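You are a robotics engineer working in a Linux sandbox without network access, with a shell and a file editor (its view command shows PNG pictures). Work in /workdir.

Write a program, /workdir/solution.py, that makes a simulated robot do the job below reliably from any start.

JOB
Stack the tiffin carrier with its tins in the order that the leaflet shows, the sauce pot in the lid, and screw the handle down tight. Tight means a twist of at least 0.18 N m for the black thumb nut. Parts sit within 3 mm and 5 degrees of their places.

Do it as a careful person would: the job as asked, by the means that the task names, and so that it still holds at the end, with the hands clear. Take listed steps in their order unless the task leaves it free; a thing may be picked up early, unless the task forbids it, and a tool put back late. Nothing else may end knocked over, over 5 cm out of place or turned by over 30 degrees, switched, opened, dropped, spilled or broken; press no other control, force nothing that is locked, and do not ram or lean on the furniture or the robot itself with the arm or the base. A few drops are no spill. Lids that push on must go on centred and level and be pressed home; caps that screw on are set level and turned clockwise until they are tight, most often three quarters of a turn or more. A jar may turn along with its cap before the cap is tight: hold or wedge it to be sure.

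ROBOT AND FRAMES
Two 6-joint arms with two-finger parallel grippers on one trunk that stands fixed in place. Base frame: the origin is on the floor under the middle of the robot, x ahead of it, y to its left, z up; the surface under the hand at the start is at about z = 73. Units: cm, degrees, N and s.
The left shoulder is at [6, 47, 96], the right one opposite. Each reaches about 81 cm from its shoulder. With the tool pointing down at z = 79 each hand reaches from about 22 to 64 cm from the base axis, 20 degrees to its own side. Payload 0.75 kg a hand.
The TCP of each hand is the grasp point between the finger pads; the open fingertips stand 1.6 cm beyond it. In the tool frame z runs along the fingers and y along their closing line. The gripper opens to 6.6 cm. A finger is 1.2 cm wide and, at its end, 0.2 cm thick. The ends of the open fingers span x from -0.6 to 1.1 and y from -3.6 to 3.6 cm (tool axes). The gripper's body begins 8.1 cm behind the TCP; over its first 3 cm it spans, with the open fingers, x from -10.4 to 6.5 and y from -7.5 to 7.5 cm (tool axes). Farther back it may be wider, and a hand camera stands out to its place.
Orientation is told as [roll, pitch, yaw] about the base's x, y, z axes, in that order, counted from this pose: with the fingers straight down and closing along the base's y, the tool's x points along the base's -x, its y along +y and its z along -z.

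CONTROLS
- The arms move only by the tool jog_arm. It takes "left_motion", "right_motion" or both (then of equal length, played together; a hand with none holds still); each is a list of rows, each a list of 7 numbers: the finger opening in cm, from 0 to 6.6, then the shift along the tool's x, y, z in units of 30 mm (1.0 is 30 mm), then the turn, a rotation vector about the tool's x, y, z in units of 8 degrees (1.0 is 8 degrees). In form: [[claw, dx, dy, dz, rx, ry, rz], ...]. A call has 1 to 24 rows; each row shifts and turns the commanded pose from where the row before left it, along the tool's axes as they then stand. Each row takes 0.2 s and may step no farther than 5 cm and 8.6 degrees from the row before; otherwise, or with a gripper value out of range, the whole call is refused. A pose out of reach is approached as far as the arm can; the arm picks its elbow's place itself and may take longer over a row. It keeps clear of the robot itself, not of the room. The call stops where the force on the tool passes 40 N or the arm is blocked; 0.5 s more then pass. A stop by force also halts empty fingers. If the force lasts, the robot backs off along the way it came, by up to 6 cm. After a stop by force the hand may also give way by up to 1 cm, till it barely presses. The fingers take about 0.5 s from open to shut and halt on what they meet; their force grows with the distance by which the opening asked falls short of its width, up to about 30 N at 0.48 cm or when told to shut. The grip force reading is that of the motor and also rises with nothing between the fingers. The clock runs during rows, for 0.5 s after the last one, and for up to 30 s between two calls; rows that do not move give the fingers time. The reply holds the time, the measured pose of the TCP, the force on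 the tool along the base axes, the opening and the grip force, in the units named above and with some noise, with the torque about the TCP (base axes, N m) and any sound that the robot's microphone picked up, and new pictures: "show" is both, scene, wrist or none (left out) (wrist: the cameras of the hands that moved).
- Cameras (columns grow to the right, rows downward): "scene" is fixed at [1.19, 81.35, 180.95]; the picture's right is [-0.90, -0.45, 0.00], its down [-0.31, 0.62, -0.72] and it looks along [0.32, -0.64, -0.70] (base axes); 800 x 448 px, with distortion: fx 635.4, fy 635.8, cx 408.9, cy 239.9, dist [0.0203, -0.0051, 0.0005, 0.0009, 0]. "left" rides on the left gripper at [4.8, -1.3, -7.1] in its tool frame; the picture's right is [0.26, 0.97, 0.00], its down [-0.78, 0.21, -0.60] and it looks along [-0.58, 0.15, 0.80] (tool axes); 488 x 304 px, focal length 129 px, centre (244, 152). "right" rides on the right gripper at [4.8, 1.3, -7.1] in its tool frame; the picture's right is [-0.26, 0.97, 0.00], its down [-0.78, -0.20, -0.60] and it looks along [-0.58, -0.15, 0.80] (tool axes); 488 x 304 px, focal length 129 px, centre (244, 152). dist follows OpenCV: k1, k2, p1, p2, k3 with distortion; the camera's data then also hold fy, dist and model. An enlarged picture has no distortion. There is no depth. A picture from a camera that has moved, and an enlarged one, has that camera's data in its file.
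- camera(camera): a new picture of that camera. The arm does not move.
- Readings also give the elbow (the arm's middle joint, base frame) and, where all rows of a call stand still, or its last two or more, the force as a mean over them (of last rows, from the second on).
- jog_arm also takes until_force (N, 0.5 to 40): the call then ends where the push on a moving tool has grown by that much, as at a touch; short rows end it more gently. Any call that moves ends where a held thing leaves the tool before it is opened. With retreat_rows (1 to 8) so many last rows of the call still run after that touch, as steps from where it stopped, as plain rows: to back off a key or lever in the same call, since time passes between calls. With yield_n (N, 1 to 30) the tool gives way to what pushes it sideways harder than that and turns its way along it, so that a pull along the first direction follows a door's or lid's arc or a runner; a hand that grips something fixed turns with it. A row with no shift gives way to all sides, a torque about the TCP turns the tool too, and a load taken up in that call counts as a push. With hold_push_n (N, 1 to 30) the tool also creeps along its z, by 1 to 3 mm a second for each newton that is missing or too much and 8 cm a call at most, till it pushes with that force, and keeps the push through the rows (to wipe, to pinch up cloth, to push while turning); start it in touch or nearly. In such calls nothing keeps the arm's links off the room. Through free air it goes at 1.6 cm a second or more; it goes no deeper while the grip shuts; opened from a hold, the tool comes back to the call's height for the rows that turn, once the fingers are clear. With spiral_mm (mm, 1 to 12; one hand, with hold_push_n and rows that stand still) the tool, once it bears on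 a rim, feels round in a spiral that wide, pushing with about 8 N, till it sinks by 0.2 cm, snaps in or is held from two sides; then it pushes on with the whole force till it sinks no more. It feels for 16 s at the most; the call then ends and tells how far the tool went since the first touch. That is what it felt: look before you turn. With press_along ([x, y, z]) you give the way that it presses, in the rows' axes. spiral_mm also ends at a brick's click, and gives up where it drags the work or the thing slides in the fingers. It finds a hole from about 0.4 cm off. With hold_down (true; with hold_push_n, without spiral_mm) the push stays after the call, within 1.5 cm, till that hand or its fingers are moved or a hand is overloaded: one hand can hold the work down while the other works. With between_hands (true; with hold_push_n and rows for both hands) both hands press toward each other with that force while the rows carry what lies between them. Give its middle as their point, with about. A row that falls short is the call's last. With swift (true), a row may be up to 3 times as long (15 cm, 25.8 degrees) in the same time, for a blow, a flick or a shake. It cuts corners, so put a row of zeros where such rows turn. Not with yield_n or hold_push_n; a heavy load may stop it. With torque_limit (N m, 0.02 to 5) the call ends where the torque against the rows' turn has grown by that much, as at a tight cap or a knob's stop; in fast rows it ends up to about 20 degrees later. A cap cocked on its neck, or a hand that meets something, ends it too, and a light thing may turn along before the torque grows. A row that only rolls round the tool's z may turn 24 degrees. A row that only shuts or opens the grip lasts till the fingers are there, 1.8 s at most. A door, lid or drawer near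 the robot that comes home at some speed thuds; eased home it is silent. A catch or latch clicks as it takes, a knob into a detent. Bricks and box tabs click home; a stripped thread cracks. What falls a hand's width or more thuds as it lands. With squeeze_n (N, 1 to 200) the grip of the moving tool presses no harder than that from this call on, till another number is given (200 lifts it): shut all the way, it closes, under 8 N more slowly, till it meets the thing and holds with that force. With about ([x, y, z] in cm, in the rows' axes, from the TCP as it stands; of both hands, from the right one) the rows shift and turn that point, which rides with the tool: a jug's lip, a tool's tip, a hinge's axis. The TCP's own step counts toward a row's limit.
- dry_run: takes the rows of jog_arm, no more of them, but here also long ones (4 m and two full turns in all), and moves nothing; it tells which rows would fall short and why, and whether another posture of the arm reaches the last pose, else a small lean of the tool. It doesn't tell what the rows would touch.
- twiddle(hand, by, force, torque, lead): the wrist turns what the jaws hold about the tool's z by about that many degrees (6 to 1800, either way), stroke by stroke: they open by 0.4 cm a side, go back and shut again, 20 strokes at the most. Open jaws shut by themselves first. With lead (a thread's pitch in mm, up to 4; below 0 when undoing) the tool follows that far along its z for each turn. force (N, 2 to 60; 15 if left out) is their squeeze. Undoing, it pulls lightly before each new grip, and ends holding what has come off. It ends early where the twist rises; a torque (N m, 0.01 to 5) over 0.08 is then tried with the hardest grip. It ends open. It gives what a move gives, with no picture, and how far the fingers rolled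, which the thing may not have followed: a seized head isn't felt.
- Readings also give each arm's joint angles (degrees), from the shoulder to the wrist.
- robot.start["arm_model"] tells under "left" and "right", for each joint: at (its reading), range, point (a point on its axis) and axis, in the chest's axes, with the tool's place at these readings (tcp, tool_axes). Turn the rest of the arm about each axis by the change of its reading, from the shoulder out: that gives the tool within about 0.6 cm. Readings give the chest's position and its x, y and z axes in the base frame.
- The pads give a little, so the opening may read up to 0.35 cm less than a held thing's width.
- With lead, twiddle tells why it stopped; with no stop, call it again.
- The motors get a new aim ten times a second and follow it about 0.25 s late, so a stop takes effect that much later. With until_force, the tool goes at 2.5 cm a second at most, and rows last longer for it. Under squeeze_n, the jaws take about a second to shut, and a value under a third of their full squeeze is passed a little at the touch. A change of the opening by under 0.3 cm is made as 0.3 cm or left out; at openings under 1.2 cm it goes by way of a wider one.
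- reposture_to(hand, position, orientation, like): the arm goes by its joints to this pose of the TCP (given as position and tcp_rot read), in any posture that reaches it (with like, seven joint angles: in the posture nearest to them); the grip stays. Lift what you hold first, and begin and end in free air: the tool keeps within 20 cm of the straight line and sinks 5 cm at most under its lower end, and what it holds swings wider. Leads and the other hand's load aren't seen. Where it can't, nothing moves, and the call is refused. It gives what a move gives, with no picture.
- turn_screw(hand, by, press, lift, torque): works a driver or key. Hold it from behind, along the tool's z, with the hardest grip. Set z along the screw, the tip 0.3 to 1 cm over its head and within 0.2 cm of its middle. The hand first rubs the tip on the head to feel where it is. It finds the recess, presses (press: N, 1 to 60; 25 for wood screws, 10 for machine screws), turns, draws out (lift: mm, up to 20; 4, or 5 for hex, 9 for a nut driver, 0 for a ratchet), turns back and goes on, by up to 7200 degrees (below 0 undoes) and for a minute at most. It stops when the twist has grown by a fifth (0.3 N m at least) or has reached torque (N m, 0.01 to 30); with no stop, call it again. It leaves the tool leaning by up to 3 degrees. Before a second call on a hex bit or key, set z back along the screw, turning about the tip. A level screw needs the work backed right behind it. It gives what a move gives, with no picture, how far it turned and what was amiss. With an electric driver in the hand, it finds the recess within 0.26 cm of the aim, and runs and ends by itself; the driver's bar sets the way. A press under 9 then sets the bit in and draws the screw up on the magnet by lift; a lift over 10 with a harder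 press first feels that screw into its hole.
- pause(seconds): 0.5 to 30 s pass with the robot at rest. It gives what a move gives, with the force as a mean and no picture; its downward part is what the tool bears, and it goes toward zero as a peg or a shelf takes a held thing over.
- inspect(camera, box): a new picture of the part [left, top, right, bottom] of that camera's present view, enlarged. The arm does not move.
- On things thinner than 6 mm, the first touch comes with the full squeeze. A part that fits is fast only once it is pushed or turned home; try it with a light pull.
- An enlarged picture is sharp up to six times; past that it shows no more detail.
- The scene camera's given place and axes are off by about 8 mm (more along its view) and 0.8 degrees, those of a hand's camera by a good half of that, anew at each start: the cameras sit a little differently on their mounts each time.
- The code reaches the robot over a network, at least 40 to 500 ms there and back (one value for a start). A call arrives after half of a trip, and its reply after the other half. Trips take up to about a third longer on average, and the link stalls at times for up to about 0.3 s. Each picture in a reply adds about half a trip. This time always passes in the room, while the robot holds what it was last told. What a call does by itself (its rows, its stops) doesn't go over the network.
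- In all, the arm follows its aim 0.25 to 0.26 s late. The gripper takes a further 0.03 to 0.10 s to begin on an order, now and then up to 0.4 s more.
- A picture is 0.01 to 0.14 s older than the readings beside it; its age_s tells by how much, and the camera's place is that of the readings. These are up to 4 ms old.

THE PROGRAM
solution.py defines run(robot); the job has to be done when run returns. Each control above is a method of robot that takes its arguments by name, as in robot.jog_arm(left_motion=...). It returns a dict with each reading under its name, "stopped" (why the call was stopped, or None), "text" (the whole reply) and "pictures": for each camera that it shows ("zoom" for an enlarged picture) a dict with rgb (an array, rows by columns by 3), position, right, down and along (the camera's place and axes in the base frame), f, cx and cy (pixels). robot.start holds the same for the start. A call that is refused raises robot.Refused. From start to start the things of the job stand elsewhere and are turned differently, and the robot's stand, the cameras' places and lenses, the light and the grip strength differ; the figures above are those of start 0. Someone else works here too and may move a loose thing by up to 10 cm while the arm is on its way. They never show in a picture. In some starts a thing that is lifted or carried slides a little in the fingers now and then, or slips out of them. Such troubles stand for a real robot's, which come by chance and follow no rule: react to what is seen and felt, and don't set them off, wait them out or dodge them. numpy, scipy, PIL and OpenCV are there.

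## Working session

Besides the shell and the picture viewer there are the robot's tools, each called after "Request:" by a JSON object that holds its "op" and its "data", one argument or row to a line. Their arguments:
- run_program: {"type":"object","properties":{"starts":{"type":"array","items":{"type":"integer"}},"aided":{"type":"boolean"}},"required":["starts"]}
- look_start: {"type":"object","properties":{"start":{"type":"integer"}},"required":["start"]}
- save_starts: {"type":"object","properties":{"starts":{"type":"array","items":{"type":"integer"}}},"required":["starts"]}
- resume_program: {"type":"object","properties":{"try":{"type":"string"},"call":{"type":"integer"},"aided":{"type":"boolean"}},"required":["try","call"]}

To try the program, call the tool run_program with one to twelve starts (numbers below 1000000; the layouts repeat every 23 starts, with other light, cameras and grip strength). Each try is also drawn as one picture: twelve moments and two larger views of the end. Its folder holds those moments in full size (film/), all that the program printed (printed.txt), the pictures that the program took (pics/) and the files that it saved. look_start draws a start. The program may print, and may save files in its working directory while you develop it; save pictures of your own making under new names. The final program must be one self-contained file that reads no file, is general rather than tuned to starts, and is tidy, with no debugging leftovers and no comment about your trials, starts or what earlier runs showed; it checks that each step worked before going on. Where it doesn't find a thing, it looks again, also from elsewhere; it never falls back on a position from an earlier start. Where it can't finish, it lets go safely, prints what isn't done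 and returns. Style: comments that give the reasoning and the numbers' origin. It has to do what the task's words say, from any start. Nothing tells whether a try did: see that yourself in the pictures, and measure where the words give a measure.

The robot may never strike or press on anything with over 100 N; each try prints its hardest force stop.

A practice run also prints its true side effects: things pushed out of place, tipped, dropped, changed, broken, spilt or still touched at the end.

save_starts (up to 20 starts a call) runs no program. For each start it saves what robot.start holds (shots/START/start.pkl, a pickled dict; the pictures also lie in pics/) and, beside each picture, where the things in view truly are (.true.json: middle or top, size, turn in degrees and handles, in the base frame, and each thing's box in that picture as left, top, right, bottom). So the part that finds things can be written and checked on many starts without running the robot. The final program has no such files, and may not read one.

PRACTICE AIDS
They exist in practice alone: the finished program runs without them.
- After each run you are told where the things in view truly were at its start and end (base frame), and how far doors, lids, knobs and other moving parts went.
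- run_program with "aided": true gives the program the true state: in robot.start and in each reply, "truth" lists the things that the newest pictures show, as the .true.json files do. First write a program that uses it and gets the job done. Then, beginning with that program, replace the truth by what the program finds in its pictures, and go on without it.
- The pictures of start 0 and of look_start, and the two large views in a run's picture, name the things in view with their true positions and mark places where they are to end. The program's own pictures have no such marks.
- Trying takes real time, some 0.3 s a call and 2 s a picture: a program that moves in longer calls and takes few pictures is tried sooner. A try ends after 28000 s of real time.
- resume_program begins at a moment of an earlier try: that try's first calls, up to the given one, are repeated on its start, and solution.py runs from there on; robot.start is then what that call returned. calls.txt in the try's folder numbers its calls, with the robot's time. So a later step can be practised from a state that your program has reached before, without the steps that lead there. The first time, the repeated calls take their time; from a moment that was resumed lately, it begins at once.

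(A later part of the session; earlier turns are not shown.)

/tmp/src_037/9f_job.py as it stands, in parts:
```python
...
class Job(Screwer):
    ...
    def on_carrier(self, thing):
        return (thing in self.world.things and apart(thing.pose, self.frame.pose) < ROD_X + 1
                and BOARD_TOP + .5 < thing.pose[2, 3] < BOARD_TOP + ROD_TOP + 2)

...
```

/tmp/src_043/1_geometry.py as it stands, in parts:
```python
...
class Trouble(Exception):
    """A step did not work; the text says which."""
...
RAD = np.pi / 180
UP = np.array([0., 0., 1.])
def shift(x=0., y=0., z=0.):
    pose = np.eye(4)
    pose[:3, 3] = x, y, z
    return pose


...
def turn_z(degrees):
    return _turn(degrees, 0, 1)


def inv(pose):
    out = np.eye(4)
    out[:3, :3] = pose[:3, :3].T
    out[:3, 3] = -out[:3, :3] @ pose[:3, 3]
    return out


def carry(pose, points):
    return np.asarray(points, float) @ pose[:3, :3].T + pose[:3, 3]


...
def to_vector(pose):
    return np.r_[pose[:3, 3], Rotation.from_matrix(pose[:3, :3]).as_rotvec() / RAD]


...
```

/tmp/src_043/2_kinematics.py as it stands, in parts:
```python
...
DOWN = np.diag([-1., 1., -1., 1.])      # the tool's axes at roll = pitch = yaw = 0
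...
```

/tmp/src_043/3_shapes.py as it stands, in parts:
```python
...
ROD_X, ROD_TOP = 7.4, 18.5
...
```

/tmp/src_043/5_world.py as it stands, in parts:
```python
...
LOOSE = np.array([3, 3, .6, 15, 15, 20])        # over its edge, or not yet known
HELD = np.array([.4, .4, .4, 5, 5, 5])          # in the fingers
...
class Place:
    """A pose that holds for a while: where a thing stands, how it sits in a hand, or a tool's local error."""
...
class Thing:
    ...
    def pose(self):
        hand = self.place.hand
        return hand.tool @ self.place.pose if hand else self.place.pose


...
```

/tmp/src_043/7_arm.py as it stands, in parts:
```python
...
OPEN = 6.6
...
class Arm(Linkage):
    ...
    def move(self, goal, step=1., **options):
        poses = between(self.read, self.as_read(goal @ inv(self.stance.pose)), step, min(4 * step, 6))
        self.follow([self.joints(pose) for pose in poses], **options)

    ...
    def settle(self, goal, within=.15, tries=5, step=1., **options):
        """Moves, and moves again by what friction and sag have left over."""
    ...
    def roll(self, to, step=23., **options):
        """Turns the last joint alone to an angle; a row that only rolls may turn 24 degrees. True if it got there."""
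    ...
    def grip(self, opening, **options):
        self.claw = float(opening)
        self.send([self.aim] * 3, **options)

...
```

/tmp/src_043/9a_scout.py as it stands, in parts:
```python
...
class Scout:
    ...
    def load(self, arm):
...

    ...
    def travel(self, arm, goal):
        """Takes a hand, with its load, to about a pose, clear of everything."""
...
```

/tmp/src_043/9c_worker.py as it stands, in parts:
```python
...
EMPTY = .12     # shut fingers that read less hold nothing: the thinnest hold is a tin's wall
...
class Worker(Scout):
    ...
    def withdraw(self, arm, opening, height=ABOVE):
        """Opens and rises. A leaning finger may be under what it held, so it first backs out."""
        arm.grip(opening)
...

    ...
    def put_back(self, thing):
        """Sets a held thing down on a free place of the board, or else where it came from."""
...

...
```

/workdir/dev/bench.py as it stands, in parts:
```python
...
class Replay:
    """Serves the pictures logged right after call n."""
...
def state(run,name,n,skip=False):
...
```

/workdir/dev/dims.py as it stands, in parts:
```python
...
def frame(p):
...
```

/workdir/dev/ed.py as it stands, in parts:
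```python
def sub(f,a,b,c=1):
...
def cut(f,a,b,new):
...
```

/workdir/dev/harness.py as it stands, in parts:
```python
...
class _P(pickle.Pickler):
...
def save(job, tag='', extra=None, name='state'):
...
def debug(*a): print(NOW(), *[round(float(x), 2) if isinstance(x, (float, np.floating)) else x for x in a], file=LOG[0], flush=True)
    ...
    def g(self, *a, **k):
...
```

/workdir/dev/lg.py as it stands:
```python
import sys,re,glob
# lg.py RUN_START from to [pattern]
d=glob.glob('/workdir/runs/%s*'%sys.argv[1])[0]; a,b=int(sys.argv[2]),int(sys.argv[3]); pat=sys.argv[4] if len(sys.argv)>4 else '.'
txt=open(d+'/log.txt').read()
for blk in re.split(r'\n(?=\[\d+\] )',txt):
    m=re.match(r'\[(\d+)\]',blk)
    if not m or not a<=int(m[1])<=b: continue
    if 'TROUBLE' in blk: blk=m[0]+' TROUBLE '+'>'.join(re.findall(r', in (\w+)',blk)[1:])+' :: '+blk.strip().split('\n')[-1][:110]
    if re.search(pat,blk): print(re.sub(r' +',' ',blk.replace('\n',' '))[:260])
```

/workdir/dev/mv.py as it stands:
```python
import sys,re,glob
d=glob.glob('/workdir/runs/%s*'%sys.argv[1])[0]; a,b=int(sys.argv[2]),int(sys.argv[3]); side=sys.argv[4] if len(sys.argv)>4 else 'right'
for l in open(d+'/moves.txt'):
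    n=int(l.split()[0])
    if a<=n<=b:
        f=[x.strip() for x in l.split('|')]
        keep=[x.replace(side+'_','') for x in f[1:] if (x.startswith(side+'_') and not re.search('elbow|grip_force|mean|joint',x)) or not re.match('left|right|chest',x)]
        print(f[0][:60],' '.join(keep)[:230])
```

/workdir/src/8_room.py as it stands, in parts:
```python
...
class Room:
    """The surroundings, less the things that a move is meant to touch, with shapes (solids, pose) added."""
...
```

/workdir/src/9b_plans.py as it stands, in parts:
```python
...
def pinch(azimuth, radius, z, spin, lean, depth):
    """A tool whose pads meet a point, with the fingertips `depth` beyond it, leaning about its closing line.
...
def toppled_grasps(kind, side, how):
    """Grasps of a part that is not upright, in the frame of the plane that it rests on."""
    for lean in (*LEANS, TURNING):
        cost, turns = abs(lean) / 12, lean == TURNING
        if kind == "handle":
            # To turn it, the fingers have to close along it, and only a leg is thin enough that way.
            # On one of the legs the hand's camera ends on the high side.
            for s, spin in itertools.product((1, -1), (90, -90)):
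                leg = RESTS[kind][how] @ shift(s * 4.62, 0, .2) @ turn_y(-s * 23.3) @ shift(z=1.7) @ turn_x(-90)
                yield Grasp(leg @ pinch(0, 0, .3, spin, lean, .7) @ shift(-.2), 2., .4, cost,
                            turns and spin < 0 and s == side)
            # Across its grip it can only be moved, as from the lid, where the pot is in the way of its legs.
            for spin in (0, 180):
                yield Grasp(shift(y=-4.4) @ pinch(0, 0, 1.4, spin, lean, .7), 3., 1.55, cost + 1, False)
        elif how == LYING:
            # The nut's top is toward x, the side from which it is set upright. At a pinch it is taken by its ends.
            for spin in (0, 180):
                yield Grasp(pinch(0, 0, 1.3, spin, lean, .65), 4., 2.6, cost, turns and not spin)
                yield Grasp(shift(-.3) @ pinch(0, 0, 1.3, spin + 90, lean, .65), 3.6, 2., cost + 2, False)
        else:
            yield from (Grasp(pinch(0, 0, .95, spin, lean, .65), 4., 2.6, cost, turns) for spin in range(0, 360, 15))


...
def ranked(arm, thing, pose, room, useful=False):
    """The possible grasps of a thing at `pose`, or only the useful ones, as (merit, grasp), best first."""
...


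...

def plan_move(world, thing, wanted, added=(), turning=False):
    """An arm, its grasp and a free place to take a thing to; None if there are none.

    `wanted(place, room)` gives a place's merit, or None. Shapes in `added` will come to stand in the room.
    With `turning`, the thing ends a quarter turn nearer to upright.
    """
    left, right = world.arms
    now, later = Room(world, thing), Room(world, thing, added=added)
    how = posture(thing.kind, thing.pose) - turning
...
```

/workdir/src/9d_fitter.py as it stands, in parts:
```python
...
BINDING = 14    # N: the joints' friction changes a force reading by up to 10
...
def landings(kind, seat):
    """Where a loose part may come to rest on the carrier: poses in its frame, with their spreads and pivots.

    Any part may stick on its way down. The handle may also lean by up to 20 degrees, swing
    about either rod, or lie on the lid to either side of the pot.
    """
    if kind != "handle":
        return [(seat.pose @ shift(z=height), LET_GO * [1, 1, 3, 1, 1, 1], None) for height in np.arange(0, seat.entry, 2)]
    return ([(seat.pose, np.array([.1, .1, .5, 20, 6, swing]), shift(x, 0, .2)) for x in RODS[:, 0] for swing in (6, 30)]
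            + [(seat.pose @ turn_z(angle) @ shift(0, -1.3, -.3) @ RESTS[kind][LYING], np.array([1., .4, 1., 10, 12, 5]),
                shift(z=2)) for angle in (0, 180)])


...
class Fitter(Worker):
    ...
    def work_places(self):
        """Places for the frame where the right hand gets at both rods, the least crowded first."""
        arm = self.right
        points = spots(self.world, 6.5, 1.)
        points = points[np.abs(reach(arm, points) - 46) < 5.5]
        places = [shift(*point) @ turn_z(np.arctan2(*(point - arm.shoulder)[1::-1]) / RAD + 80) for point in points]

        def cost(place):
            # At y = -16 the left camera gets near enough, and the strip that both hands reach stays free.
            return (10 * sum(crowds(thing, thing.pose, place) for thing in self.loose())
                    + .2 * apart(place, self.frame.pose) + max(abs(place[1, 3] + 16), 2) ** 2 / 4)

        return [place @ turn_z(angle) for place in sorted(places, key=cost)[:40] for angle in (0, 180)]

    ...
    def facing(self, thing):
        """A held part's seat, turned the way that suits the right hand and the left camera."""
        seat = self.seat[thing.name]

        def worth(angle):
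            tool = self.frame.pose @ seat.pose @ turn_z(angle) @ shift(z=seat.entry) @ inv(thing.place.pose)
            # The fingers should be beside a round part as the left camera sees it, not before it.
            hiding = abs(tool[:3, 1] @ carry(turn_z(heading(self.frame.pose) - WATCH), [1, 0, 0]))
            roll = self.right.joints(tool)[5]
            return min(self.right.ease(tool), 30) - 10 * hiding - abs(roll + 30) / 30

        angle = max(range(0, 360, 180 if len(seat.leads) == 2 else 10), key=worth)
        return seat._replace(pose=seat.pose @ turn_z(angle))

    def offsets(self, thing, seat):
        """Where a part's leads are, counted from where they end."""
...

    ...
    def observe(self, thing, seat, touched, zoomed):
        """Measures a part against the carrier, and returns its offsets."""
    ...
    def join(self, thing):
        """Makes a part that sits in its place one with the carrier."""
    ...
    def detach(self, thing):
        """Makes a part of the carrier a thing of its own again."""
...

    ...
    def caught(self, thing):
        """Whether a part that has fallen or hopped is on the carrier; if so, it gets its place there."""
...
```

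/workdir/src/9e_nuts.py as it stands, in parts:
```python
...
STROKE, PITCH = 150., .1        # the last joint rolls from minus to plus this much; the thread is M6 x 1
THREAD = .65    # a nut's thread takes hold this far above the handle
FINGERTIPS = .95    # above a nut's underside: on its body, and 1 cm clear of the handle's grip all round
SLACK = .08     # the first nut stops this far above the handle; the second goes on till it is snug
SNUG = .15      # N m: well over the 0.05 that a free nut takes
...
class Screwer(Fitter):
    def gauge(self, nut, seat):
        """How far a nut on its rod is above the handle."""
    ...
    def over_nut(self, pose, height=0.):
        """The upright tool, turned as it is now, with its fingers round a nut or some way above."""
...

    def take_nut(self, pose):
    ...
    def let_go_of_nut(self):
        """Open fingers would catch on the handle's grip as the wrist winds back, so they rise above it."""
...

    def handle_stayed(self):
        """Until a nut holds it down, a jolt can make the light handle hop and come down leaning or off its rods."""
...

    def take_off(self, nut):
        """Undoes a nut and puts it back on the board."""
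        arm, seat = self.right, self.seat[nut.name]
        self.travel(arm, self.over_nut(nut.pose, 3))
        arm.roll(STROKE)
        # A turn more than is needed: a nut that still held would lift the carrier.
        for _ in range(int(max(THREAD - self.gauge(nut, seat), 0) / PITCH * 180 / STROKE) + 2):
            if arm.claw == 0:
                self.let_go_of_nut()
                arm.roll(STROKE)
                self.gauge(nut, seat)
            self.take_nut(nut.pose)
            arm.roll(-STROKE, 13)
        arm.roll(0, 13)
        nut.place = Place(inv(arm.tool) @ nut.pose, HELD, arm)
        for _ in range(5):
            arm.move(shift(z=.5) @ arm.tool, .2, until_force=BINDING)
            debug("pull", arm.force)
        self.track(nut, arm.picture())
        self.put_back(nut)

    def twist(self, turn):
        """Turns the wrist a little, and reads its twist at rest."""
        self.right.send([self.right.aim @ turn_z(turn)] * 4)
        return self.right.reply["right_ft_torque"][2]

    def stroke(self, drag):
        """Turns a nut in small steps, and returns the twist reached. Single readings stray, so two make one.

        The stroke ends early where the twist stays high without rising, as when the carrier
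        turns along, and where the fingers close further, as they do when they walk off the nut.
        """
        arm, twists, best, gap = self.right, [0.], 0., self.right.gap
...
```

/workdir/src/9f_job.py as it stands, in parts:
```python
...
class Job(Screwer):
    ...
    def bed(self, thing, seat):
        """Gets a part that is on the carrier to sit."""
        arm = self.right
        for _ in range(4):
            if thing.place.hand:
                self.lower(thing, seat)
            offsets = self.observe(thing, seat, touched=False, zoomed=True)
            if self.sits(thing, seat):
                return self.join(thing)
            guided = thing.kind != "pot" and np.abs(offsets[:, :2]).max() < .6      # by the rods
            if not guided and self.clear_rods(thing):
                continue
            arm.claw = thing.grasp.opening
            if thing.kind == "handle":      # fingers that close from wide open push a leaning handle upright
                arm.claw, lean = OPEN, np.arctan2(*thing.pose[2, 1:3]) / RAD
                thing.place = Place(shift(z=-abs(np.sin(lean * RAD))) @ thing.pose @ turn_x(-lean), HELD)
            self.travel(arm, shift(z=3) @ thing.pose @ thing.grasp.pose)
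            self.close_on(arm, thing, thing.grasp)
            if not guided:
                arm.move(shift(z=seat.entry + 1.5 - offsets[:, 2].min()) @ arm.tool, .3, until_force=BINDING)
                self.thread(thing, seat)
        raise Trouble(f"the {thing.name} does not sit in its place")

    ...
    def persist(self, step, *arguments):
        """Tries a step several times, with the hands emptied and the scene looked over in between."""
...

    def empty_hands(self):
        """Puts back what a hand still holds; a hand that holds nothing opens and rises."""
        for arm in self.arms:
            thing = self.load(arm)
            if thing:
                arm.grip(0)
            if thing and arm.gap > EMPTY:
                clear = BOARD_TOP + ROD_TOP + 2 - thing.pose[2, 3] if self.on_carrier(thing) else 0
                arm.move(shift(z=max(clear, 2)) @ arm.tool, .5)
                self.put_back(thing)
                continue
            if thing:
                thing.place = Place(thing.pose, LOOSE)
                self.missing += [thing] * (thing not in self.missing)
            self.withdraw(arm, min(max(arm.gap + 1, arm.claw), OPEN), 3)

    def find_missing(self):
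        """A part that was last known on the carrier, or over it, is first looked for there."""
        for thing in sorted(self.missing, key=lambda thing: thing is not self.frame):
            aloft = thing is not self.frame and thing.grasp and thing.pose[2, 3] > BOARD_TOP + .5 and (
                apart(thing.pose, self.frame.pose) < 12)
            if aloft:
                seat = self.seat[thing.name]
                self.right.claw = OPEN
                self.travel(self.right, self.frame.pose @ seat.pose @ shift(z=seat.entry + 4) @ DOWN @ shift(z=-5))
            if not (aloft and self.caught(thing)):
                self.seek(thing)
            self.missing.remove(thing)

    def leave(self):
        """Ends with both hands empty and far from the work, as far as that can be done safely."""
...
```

```bash
cd /workdir; python - <<'E'
exec(open('/workdir/dev/ed.py').read())
sub('9f_job.py','''                seat = self.seat[thing.name]
                self.right.claw = OPEN
                self.travel(self.right, self.frame.pose @ seat.pose @ shift(z=seat.entry + 4) @ DOWN @ shift(z=-5))
''','''                above, self.right.claw = carry(self.frame.pose, (ROD_TOP + 9) * UP), OPEN
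                self.travel(self.right, shift(*above) @ turn_z(bearing(self.right, above)) @ DOWN)
''')
sub('9b_plans.py','''def plan_move(''','''def bearing(arm, point):
    return np.arctan2(*(point - arm.shoulder)[1::-1]) / RAD


def plan_move(''')
sub('9d_fitter.py','''turn_z(np.arctan2(*(point - arm.shoulder)[1::-1]) / RAD + 80)''','''turn_z(bearing(arm, point) + 80)''')
E
cat > dev/t41.py <<'E'
exec(open('/workdir/dev/bench.py').read())
import time
def go(run,name,n,at):
    job,a,k=state(run,name,n); rp=Replay(run,at)
    for arm in job.arms: arm.robot=rp
    job.watch=lambda:None
    h=job.part['handle']
    if h in job.fitted: job.detach(h)
    t=time.time(); r=job.caught(h); print(run,at,r,to_vector(inv(job.frame.pose@job.seat['handle'].pose)@h.pose),'centre',carry(h.pose,[0,0,2.6]),round(time.time()-t,1))
    return job,h
job,h=go('043_start113','observe',566,576)
room=Room(job.world,h)
for u in (True,False): print([(round(m,1),g.width,g.cost) for m,g in ranked(job.right,h,h.pose,room,u)])
go('043_start104','observe',696,729)
go('043_start104','observe',696,696)
go('043_start113','observe',519,519)
go('043_start113','observe',540,540)
E
OMP_NUM_THREADS=1 python dev/t41.py
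```

```text
[] look [0.66 0.76]
[] caught [0.34 0.54 0.34 0.36 0.32 0.81] [ 43.67 -15.05  90.22] h-61.9 t88.7
043_start113 576 True [ -0.25   1.47   0.43   3.62 125.19 127.89] centre [ 41.38 -16.27  90.28] 2.6
[]
[(-0.4, 1.55, 3.0), (-1.8, 1.55, 4.333333333333334), (-1.8, 1.55, 4.333333333333334)]
[] look [0.77 0.78]
[] caught [0.88 0.84 0.85 0.83 0.43 0.41] [ 48.15 -17.96  90.46] h114.3 t32.3
043_start104 729 True [ 0.02  0.11  0.67 32.32 -0.12 -0.27] centre [ 49.42 -17.39  92.66] 2.4
[] look [0.78 0.73]
[] caught [0.83 0.83 0.84 0.83 0.36 0.4 ] [ 48.23 -18.03  90.24] h115.1 t17.8
043_start104 696 True [-0.01  0.12  0.45 17.78  0.29  0.33] centre [ 48.95 -17.68  92.72] 2.9
[] look [0.68 0.73]
[] caught [0.8  0.81 0.81 0.79 0.32 0.41] [ 44.62 -14.2   89.96] h120.6 t0.4
043_start113 519 True [ 0.    0.04  0.16  0.43  0.27 -0.07] centre [ 44.63 -14.18  92.56] 2.9
[] look [0.69 0.71]
[] caught [0.42 0.41 0.45 0.1  0.43 0.84] [ 43.72 -14.96  90.27] h-61.3 t87.7
043_start113 540 True [ -0.15   1.37   0.48   2.99 123.61 128.58] centre [ 41.44 -16.2   90.38] 2.8
```

```bash
cd /workdir; python - <<'E'
exec(open('/workdir/dev/ed.py').read())
sub('9b_plans.py','pinch(0, 0, 1.4, spin, lean, .7), 3., 1.55','pinch(0, 0, 1.55, spin, lean, .65), 3., 1.55')
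sub('9f_job.py','''            if thing.kind == "handle":      # fingers that close from wide open push a leaning handle upright
                arm.claw, lean = OPEN, np.arctan2(*thing.pose[2, 1:3]) / RAD
''','''            if thing.kind == "handle":      # fingers that close from wide open take up to 18 degrees of its lean out
                arm.claw, lean = OPEN, np.clip(np.arctan2(*thing.pose[2, 1:3]) / RAD, -18, 18)
''')
sub('9d_fitter.py','The handle may also lean by up to 20 degrees, swing','The handle may also lean by some 20 degrees, swing')
E
OMP_NUM_THREADS=1 python dev/t41.py | sed -n 4,5p
cat > dev/r7.py <<'E'
def run(robot):
    t=robot.start['time']
    path='/workdir/runs/043_start113/rep/observe_566.pkl' if t<890 else '/workdir/runs/043_start104/rep/observe_696.pkl'
    job = load(robot, path); h=job.part['handle']
    job.join(h)
    try: job.handle_stayed()
    except Lost as e: job.missing.append(e.thing); job.find_missing()
    try:
        for _ in range(6):
            if job.part['nut 1'] not in job.fitted: job.persist(job.fit_next); save(job,'installed '+job.fitted[-1].name)
    except Trouble as e: print('GIVE UP',e)
    job.finished=True; job.leave()
E
bash dev/mk.sh util.py r7.py
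```

```text
[]
[(0.5, 1.55, 2.0), (0.5, 1.55, 2.0), (-0.4, 1.55, 3.0), (-0.4, 1.55, 3.0), (-0.5, 1.55, 3.0), (-0.5, 1.55, 3.0), (-1.6, 1.55, 4.333333333333334), (-1.8, 1.55, 4.333333333333334)]
```

Request:
{"op": "resume_program", "data": {
  "try": "043_start113",
  "call": 566
}}

```text
start 113: the program ran to its end; ended at 996 s after 73 calls; force stops 7, the hardest at 59 N; side effects: tiffin lid is still touched; tiffin nut0 is still touched; picture: runs/048_start113/film.png
truly, at the start (base frame, cm): green enamel tin middle [31.9, -19.3, 75.6], turned 101.0 degrees; red enamel tin middle [53.5, 14.2, 75.6], turned -90.0 degrees; white enamel tin middle [55.9, -43.7, 75.6], turned 131.0 degrees; yellow enamel tin middle [38.0, 14.2, 75.6], turned -90.0 degrees; carrier lid middle [45.5, 34.6, 74.6], turned 154.0 degrees; orange sauce pot middle [30.8, 38.7, 74.9], turned -169.0 degrees; carrier handle middle [34.8, -44.8, 76.4], turned 8.0 degrees; black thumb nut middle [31.5, -38.0, 74.8], turned -122.0 degrees; black thumb nut middle [35.2, -54.0, 74.0], turned 14.0 degrees; blue prep board middle [44.5, -6.3, 73.4], turned -90.0 degrees; carrier frame middle [47.5, -6.3, 83.0], turned -90.0 degrees
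truly, at the end (base frame, cm): green enamel tin middle [34.4, 0.9, 76.4], turned -23.0 degrees; red enamel tin middle [34.3, 1.0, 80.0], turned -23.0 degrees; white enamel tin middle [34.3, 1.0, 83.6], turned 157.0 degrees; yellow enamel tin middle [34.4, 1.0, 87.2], turned -23.0 degrees; carrier lid middle [34.3, 0.9, 90.2], turned -24.0 degrees; orange sauce pot middle [34.2, 0.9, 91.2], turned -154.0 degrees; carrier handle middle [32.8, -2.7, 90.6], turned 154.0 degrees; black thumb nut middle [27.6, 3.9, 91.8], turned -34.0 degrees; black thumb nut middle [35.2, -54.0, 74.0], turned 14.0 degrees; carrier frame middle [34.4, 0.9, 83.0], turned -23.0 degrees; blue prep board middle [44.5, -6.3, 73.4], turned -90.0 degrees
Trouble: the right arm stopped: stopped in row 14 (right hand): the force on the tool passed its limit at 59 N (the readings are from after the stop); the commanded pose is now the measured one
Trouble: the right arm stopped: stopped in row 9 (right hand): the force on the tool passed its limit at 48 N (the readings are from after the stop); the commanded pose is now the measured one
Trouble: the right arm stopped: stopped in row 8 (right hand): the force on the tool passed its limit at 58 N (the readings are from after the stop); the commanded pose is now the measured one
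Trouble: the right arm stopped: stopped in row 8 (right hand): the force on the tool passed its limit at 50 N (the readings are from after the stop); the commanded pose is now the measured one
Trouble: the right arm stopped: stopped in row 9 (right hand): the force on the tool passed its limit at 50 N (the readings are from after the stop); the commanded pose is now the measured one
Trouble: the right arm stopped: stopped in row 10 (right hand): the force on the tool passed its limit at 51 N (the readings are from after the stop); the commanded pose is now the measured one
GIVE UP six tries at one step have failed
```

Request:
{"op": "resume_program", "data": {
  "try": "043_start104",
  "call": 696
}}

```text
start 104: the program ran to its end; ended at 1128 s after 158 calls; force stops 0; side effects: none; picture: runs/049_start104/film.png
truly, at the start (base frame, cm): green enamel tin middle [40.3, -30.2, 75.6], turned 83.0 degrees; red enamel tin middle [58.5, 14.2, 75.6], turned -90.0 degrees; white enamel tin middle [56.3, -44.8, 75.6], turned 89.0 degrees; yellow enamel tin middle [40.5, 15.5, 75.6], turned -172.0 degrees; carrier lid middle [53.3, 34.1, 74.6], turned 116.0 degrees; orange sauce pot middle [33.2, 35.6, 75.1], turned 89.0 degrees; carrier handle middle [40.7, -53.1, 74.0], turned 1.0 degrees; black thumb nut middle [35.7, -10.9, 74.8], turned 37.0 degrees; black thumb nut middle [62.4, -21.2, 74.8], turned 149.0 degrees; blue prep board middle [49.5, -6.3, 73.4], turned -90.0 degrees; carrier frame middle [52.5, -6.3, 83.0], turned -90.0 degrees
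truly, at the end (base frame, cm): green enamel tin middle [47.8, -17.2, 76.4], turned 116.0 degrees; red enamel tin middle [47.7, -17.2, 80.0], turned -64.0 degrees; white enamel tin middle [47.7, -17.2, 83.6], turned 116.0 degrees; yellow enamel tin middle [47.7, -17.2, 87.2], turned 116.0 degrees; carrier lid middle [47.6, -17.3, 89.8], turned -64.0 degrees; orange sauce pot middle [47.7, -17.3, 90.7], turned 71.0 degrees; carrier handle middle [47.8, -17.2, 92.4], turned 116.0 degrees; black thumb nut middle [35.7, -10.9, 74.8], turned 37.0 degrees; black thumb nut middle [44.5, -10.6, 91.3], turned -68.0 degrees
```

```bash
cd /workdir; python dev/lg.py 048_start113 0 2000 | cut -c1-230 | head -50; python dev/mv.py 048_start113 594 620 | cut -c1-200
```

```text
[568] look [0.71 0.66]
[569] caught [0.31 0.34 0.31 0.3 0.36 0.86] [ 43.65 -15.04 90.31] h-61.1 t88.4
[572] look [0.69 0.72]
[574] gauge 0.84 [0.83 0.7 ] [ 44.72 -14.23 73.79] h121.1 t0.1 [-0.31 -0.48 7.58]
[582] take nut [-0.06 -0. -0.09 -0.21 0.05 -0.14] [4.5 4.8 0.7]
[589] look [0.69 0.7 ]
[591] gauge 0.88 [0.87 0.72] [ 44.65 -14.2 73.79] h121.7 t0.1 [-0.2 -0.25 7.65]
[596] take nut [-0.01 0.02 0.16 0.24 0.07 0.05] [-1. -1.4 -0.5]
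[600] pull [ -2.8 -3.8 -11.6]
[601] pull [ -2.6 -5. -14.1]
[602] pull [ -4.3 -7.9 -14.3]
[603] pull [ -2.7 -5.3 -15. ]
[604] pull [ -6.7 -9.5 -15.1]
[605] track nut 1 0.87 [0.78 0.79] [-0.16 -0.01 0.33 -3.57 -4.56 0.76]
[605] relocate nut 1 right [30.68 -3.85 73.8 ] h0.0 t0.0 0.0 False
[607] TROUBLE fit_next>clear_rods>take_off>put_back>relocate>put>travel>follow>send :: <run_path>.Stopped: the right arm stopped: stopped in row 14 (right hand): the force on the tool passed its li
[611] relocate nut 1 right [30.68 -3.85 73.8 ] h0.0 t0.0 0.0 False
[613] TROUBLE empty_hands>put_back>relocate>put>travel>follow>send :: <run_path>.Stopped: the right arm stopped: stopped in row 9 (right hand): the force on the tool passed its lim
[617] relocate nut 1 right [30.68 -3.85 73.8 ] h0.0 t0.0 0.0 False
[619] TROUBLE empty_hands>put_back>relocate>put>travel>follow>send :: <run_path>.Stopped: the right arm stopped: stopped in row 8 (right hand): the force on the tool passed its lim
[623] relocate nut 1 right [30.68 -3.85 73.8 ] h0.0 t0.0 0.0 False
[625] TROUBLE empty_hands>put_back>relocate>put>travel>follow>send :: <run_path>.Stopped: the right arm stopped: stopped in row 8 (right hand): the force on the tool passed its lim
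[629] relocate nut 1 right [30.68 -3.85 73.8 ] h0.0 t0.0 0.0 False
[631] TROUBLE empty_hands>put_back>relocate>put>travel>follow>send :: <run_path>.Stopped: the right arm stopped: stopped in row 9 (right hand): the force on the tool passed its lim
[635] relocate nut 1 right [30.68 -3.85 73.8 ] h0.0 t0.0 0.0 False
[637] TROUBLE empty_hands>put_back>relocate>put>travel>follow>send :: <run_path>.Stopped: the right arm stopped: stopped in row 10 (right hand): the force on the tool passed its li
594 jog_arm time: 908.9 position: [40.54, -6.78, 93.45] tcp_rot: [0.5, 2.5, -101.3] ft_force: [5.3, 6.3, 0.8] ft_torque: [-0.19, 0.07, -0.01] finger_gap: 3.8
595 jog_arm time: 909.9 position: [40.51, -6.98, 93.24] tcp_rot: [0.5, 2.0, -101.3] ft_force: [-0.8, -1.0, -1.9] ft_torque: [0.13, -0.09, 0.0] finger_gap: 3.8
596 jog_arm time: 910.9 position: [40.57, -6.9, 93.3] tcp_rot: [0.7, 2.2, -101.3] ft_force: [-1.0, -1.4, -0.5] ft_torque: [-0.05, 0.11, -0.03] finger_gap: 3.8
597 jog_arm time: 912.5 position: [40.55, -6.85, 93.35] tcp_rot: [0.7, 2.3, -101.2] ft_force: [0.8, 0.0, 0.0] ft_torque: [-0.09, 0.06, 0.03] finger_gap: 2.5
598 jog_arm time: 918.1 position: [40.53, -6.81, 93.35] tcp_rot: [-1.7, 1.9, -161.8] ft_force: [1.5, 0.5, -0.2] ft_torque: [0.0, 0.01, -0.03] finger_gap: 2.5
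599 jog_arm time: 921.3 position: [40.58, -6.79, 93.33] tcp_rot: [0.3, -2.8, 49.2] ft_force: [0.3, 0.4, 0.7] ft_torque: [-0.06, -0.12, 0.05] finger_gap: 2.5
600 jog_arm time: 922.9 position: [40.55, -7.17, 93.59] tcp_rot: [0.3, -1.8, 48.7] ft_force: [-2.8, -3.8, -11.6] ft_torque: [0.29, -0.03, 0.05] finger_gap: 2.5
601 jog_arm time: 924.3 position: [40.54, -7.31, 93.67] tcp_rot: [0.3, -1.5, 48.6] ft_force: [-2.6, -5.0, -14.1] ft_torque: [0.37, 0.03, 0.09] finger_gap: 2.51
602 jog_arm time: 925.7 position: [40.8, -7.59, 93.95] tcp_rot: [0.3, -1.3, 48.1] ft_force: [-4.3, -7.9, -14.3] ft_torque: [0.34, 0.07, 0.01] finger_gap: 2.54
603 jog_arm time: 927.1 position: [40.79, -7.64, 94.05] tcp_rot: [0.3, -1.1, 48.1] ft_force: [-2.7, -5.3, -15.0] ft_torque: [0.37, 0.09, 0.04] finger_gap: 2.54
604 jog_arm time: 928.5 position: [40.76, -7.54, 94.97] tcp_rot: [0.5, -1.1, 48.1] ft_force: [-6.7, -9.5, -15.1] ft_torque: [0.33, 0.06, 0.01] finger_gap: 2.57
606 jog_arm time: 935.9 position: [40.81, -7.48, 95.0] tcp_rot: [0.6, -1.2, 48.0] ft_force: [-4.2, -6.1, -12.7] ft_torque: [0.25, 0.05, 0.02] finger_gap: 2.57
607 jog_arm time: 939.6 position: [38.98, 0.19, 91.42] tcp_rot: [-2.7, -5.2, 49.5] ft_force: [-7.2, -12.5, -1.8] ft_torque: [0.24, 0.04, -0.03] finger_gap: 2.15 stops so far: 1, the hardest at 59 N st
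608 jog_arm time: 941.0 position: [39.07, 0.16, 91.43] tcp_rot: [-2.6, -5.1, 49.5] ft_force: [-6.4, -12.2, -1.6] ft_torque: [0.21, -0.05, 0.0] finger_gap: 2.12 stops so far: 1, the hardest at 59 N
609 jog_arm time: 942.4 position: [39.09, 0.15, 91.43] tcp_rot: [-2.6, -5.1, 49.4] ft_force: [-6.6, -9.8, -0.9] ft_torque: [0.22, -0.04, -0.01] finger_gap: 2.12 stops so far: 1, the hardest at 59 N
610 jog_arm time: 943.8 position: [39.11, 0.15, 91.44] tcp_rot: [-2.6, -5.1, 49.4] ft_force: [-5.6, -11.0, -0.8] ft_torque: [0.23, -0.06, -0.02] finger_gap: 2.12 stops so far: 1, the hardest at 59 N
611 jog_arm time: 945.6 position: [39.18, -0.15, 91.75] tcp_rot: [-2.5, -3.4, 49.4] ft_force: [-7.7, -14.2, -14.1] ft_torque: [0.46, 0.02, -0.01] finger_gap: 2.15 stops so far: 1, the hardest at 59 N
612 reposture_to time: 947.7 position: [38.97, 0.13, 92.18] tcp_rot: [-2.3, -3.7, 49.7] ft_force: [-7.4, -11.3, -14.3] ft_torque: [0.66, 0.17, 0.02] finger_gap: 2.18 stops so far: 1, the hardest at 59
613 jog_arm time: 950.3 position: [37.08, 1.99, 91.4] tcp_rot: [-3.8, -8.7, 52.6] ft_force: [-5.8, -11.7, -2.1] ft_torque: [0.31, 0.11, 0.03] finger_gap: 2.13 stops so far: 2, the hardest at 59 N stop
614 jog_arm time: 951.7 position: [37.17, 1.96, 91.45] tcp_rot: [-3.8, -8.7, 52.4] ft_force: [-5.1, -11.2, -2.0] ft_torque: [0.23, 0.14, -0.02] finger_gap: 2.13 stops so far: 2, the hardest at 59 N
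615 jog_arm time: 953.1 position: [37.19, 1.96, 91.45] tcp_rot: [-3.8, -8.7, 52.3] ft_force: [-5.5, -10.5, -0.5] ft_torque: [0.2, 0.13, -0.02] finger_gap: 2.12 stops so far: 2, the hardest at 59 N
616 jog_arm time: 954.5 position: [37.2, 1.96, 91.45] tcp_rot: [-3.8, -8.7, 52.3] ft_force: [-5.3, -9.9, -0.7] ft_torque: [0.18, 0.15, -0.01] finger_gap: 2.12 stops so far: 2, the hardest at 59 N
617 jog_arm time: 956.4 position: [37.07, 1.73, 92.38] tcp_rot: [-3.5, -7.5, 52.2] ft_force: [-6.8, -13.3, -15.1] ft_torque: [0.52, 0.34, -0.07] finger_gap: 2.18 stops so far: 2, the hardest at 59 N
618 reposture_to time: 958.4 position: [36.94, 1.89, 92.74] tcp_rot: [-3.8, -7.7, 52.2] ft_force: [-1.3, -3.3, -14.9] ft_torque: [0.51, 0.28, -0.03] finger_gap: 2.21 stops so far: 2, the hardest at 59
619 jog_arm time: 960.8 position: [34.92, 3.51, 91.48] tcp_rot: [-4.3, -10.4, 56.3] ft_force: [-5.3, -11.5, -2.5] ft_torque: [0.33, 0.19, 0.04] finger_gap: 2.15 stops so far: 3, the hardest at 59 N st
620 jog_arm time: 962.2 position: [34.97, 3.44, 91.49] tcp_rot: [-4.3, -10.3, 56.1] ft_force: [-4.6, -11.4, -1.8] ft_torque: [0.3, 0.12, 0.03] finger_gap: 2.13 stops so far: 3, the hardest at 59 N
```

```bash
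cd /workdir; python - <<'E'
exec(open('/workdir/dev/ed.py').read())
cut('9e_nuts.py','''    def take_off(self, nut):''','''    def twist(self, turn):''','''    def take_off(self, nut):
        """Undoes a nut, a stroke at a time, and puts it back on the board."""
        arm, seat = self.right, self.seat[nut.name]
        self.travel(arm, self.over_nut(nut.pose, 3))
        for _ in range(16):
            arm.roll(STROKE)
            height = self.gauge(nut, seat)
            self.take_nut(nut.pose)
            arm.roll(-STROKE, 13)
            if height > THREAD - PITCH and self.pull_free(nut, seat):
                return self.put_back(nut)
            self.let_go_of_nut()
        raise Trouble(f"{nut.name} does not come off")

    def pull_free(self, nut, seat):
        """Lifts a nut off its rod. One that still holds would lift the carrier, and is let down again."""
        arm, start, place = self.right, self.right.tool, nut.place
        nut.place = Place(inv(start) @ nut.pose, HELD, arm)
        for _ in range(8):
            arm.move(shift(z=.4) @ arm.tool, .2)
            debug("pull", arm.force)
            if arm.force[2] < -HOLDING:
                break
            if self.offsets(nut, seat)[0, 2] > seat.entry + .5:
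                if self.observe(nut, seat, touched=True, zoomed=True)[0, 2] > seat.entry:
                    return True
                break
        arm.settle(start, .15, 2, .2)
        nut.place = place
        return False

''')
sub('9e_nuts.py','''SLACK = .08 ''','''HOLDING = 9     # N: more than the arm's friction as it rises, less than it takes to tip the full carrier
SLACK = .08 ''')
cut('9f_job.py','''    def empty_hands(self):''','''    def find_missing(self):''','''    def lift_clear(self, arm, thing):
        """Lifts a held thing off the rods or the board. False if it is fast there, as a nut on its rod may be."""
        if not self.on_carrier(thing):
            arm.move(shift(z=2) @ arm.tool, .5)
            return True
        rise = self.frame.pose[2, 3] + ROD_TOP - thing.pose[2, 3]
        if thing.kind != "nut" or rise < .4:
            with contextlib.suppress(Stopped):
                arm.move(shift(z=max(rise, 0) + 2) @ arm.tool, .5, until_force=BINDING)
                return True
        return False

    def empty_hands(self):
        """Puts back what a hand still holds and can lift; otherwise the hand opens and rises."""
        for arm in self.arms:
            thing = self.load(arm)
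            if thing:
                arm.grip(0)
                if arm.gap > EMPTY and self.lift_clear(arm, thing):
                    self.put_back(thing)
                    continue
                thing.place = Place(thing.pose, LOOSE)
                self.missing += [thing] * (thing not in self.missing)
            self.withdraw(arm, min(max(arm.gap + 1, arm.claw), OPEN), 3)

''')
E
bash dev/mk.sh util.py r7.py
```

```text
(no output)
```

Request:
{"op": "resume_program", "data": {
  "try": "043_start113",
  "call": 566
}}

```text
start 113: the program ran to its end; ended at 1436 s after 346 calls; force stops 0; side effects: none; picture: runs/050_start113/film.png
truly, at the start (base frame, cm): green enamel tin middle [31.9, -19.3, 75.6], turned 101.0 degrees; red enamel tin middle [53.5, 14.2, 75.6], turned -90.0 degrees; white enamel tin middle [55.9, -43.7, 75.6], turned 131.0 degrees; yellow enamel tin middle [38.0, 14.2, 75.6], turned -90.0 degrees; carrier lid middle [45.5, 34.6, 74.6], turned 154.0 degrees; orange sauce pot middle [30.8, 38.7, 74.9], turned -169.0 degrees; carrier handle middle [34.8, -44.8, 76.4], turned 8.0 degrees; black thumb nut middle [31.5, -38.0, 74.8], turned -122.0 degrees; black thumb nut middle [35.2, -54.0, 74.0], turned 14.0 degrees; blue prep board middle [44.5, -6.3, 73.4], turned -90.0 degrees; carrier frame middle [47.5, -6.3, 83.0], turned -90.0 degrees
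truly, at the end (base frame, cm): green enamel tin middle [44.4, -13.5, 76.4], turned -55.0 degrees; red enamel tin middle [44.4, -13.3, 80.0], turned -54.0 degrees; white enamel tin middle [44.4, -13.4, 83.6], turned 125.0 degrees; yellow enamel tin middle [44.4, -13.4, 87.2], turned -55.0 degrees; carrier lid middle [44.4, -13.4, 89.8], turned -55.0 degrees; orange sauce pot middle [44.4, -13.4, 90.7], turned 168.0 degrees; carrier handle middle [44.4, -13.4, 92.4], turned 126.0 degrees; black thumb nut middle [40.1, -7.4, 91.3], turned -41.0 degrees; black thumb nut middle [35.2, -54.0, 74.0], turned 14.0 degrees
Trouble: the handle is not where it was
```

```bash
cd /workdir; ls; ls src dev; wc -l src/*; python dev/lg.py 050_start113 0 2000 'TROUBLE|caught|pull|relocate' | head -50
```

```text
__pycache__
dev
pics
runs
shots
solution.py
src
start0
dev:
all4.sh
bench.py
bl.py
cal.py
cal7.pkl
cmp.py
dims.py
dims2.py
e1.py
e2.py
e3.py
e4.py
e5.py
e6.py
ed.py
em.py
fing.py
fr.py
full.py
harness.py
j.py
kin.py
lay.py
lg.py
m.py
mk.sh
mont.py
mv.py
off.py
ortho.py
r1.py
r2.py
r3.py
r4.py
r5.py
r6.py
r7.py
sim.py
st.py
t1.py
t10.py
t11.py
t12.py
t13.py
t14.py
t15.py
t16.py
t17.py
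t18.py
t19.py
t2.py
t20.py
t21.py
t22.py
t23.py
t24.py
t25.py
t26.py
t27.py
t28.py
t29.py
t3.py
t30.py
t31.py
t32.py
t4.py
t40.py
t41.py
t5.py
t6.py
t7.py
t8.py
t9.py
util.py
vis.py

src:
1_geometry.py
2_kinematics.py
3_shapes.py
4_pictures.py
5_world.py
6_finding.py
7_arm.py
8_room.py
9a_scout.py
9b_plans.py
9c_worker.py
9d_fitter.py
9e_nuts.py
9f_job.py
   103 src/1_geometry.py
    95 src/2_kinematics.py
   220 src/3_shapes.py
   138 src/4_pictures.py
   206 src/5_world.py
   168 src/6_finding.py
   166 src/7_arm.py
   114 src/8_room.py
   248 src/9a_scout.py
   158 src/9b_plans.py
   103 src/9c_worker.py
   327 src/9d_fitter.py
   171 src/9e_nuts.py
   149 src/9f_job.py
  2366 total
[569] caught [0.3 0.34 0.34 0.34 0.34 0.88] [ 43.61 -15.06 90.19] h-61.4 t87.5
[584] pull [-3.8 -2.8 -2.5]
[585] pull [ 0.2 -0.1 -2.9]
[586] pull [-0.7 -0.2 -2.5]
[587] pull [-1.5 -1.4 -2.9]
[588] pull [-1.6 -1. -2.8]
[589] pull [ 0.6 2.2 -2. ]
[590] pull [-2.2 -2.4 -2.6]
[594] relocate nut 1 right [30.69 -3.83 73.8 ] h0.0 t0.0 0.0 False
[604] relocate handle right [ 37.23 -32.69 74.9 ] h0.0 t93.0 2.0 False
[607] relocate handle right [ 41.23 -32.73 74.9 ] h-90.0 t93.0 4.33 False
[625] relocate handle right [ 43.22 -34.75 73.8 ] h180.0 t0.0 3.33 True
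[648] TROUBLE fit_next>fetch>relocate>put>confirm :: <run_path>.Lost: the handle is not where it was
[655] relocate handle right [ 41.22 -34.73 74.9 ] h-150.0 t93.0 0.0 False
[674] relocate handle right [ 43.25 -34.76 73.8 ] h180.0 t0.0 3.33 True
[765] caught [0.81 0.82 0.81 0.79 0.28 0.27] [ 44.69 -13.99 89.91] h-58.0 t0.4
[800] caught [0.73 0.75 0.75 0.75 0.46 0.35] [ 44.64 -13.92 89.91] h-58.5 t1.3
```

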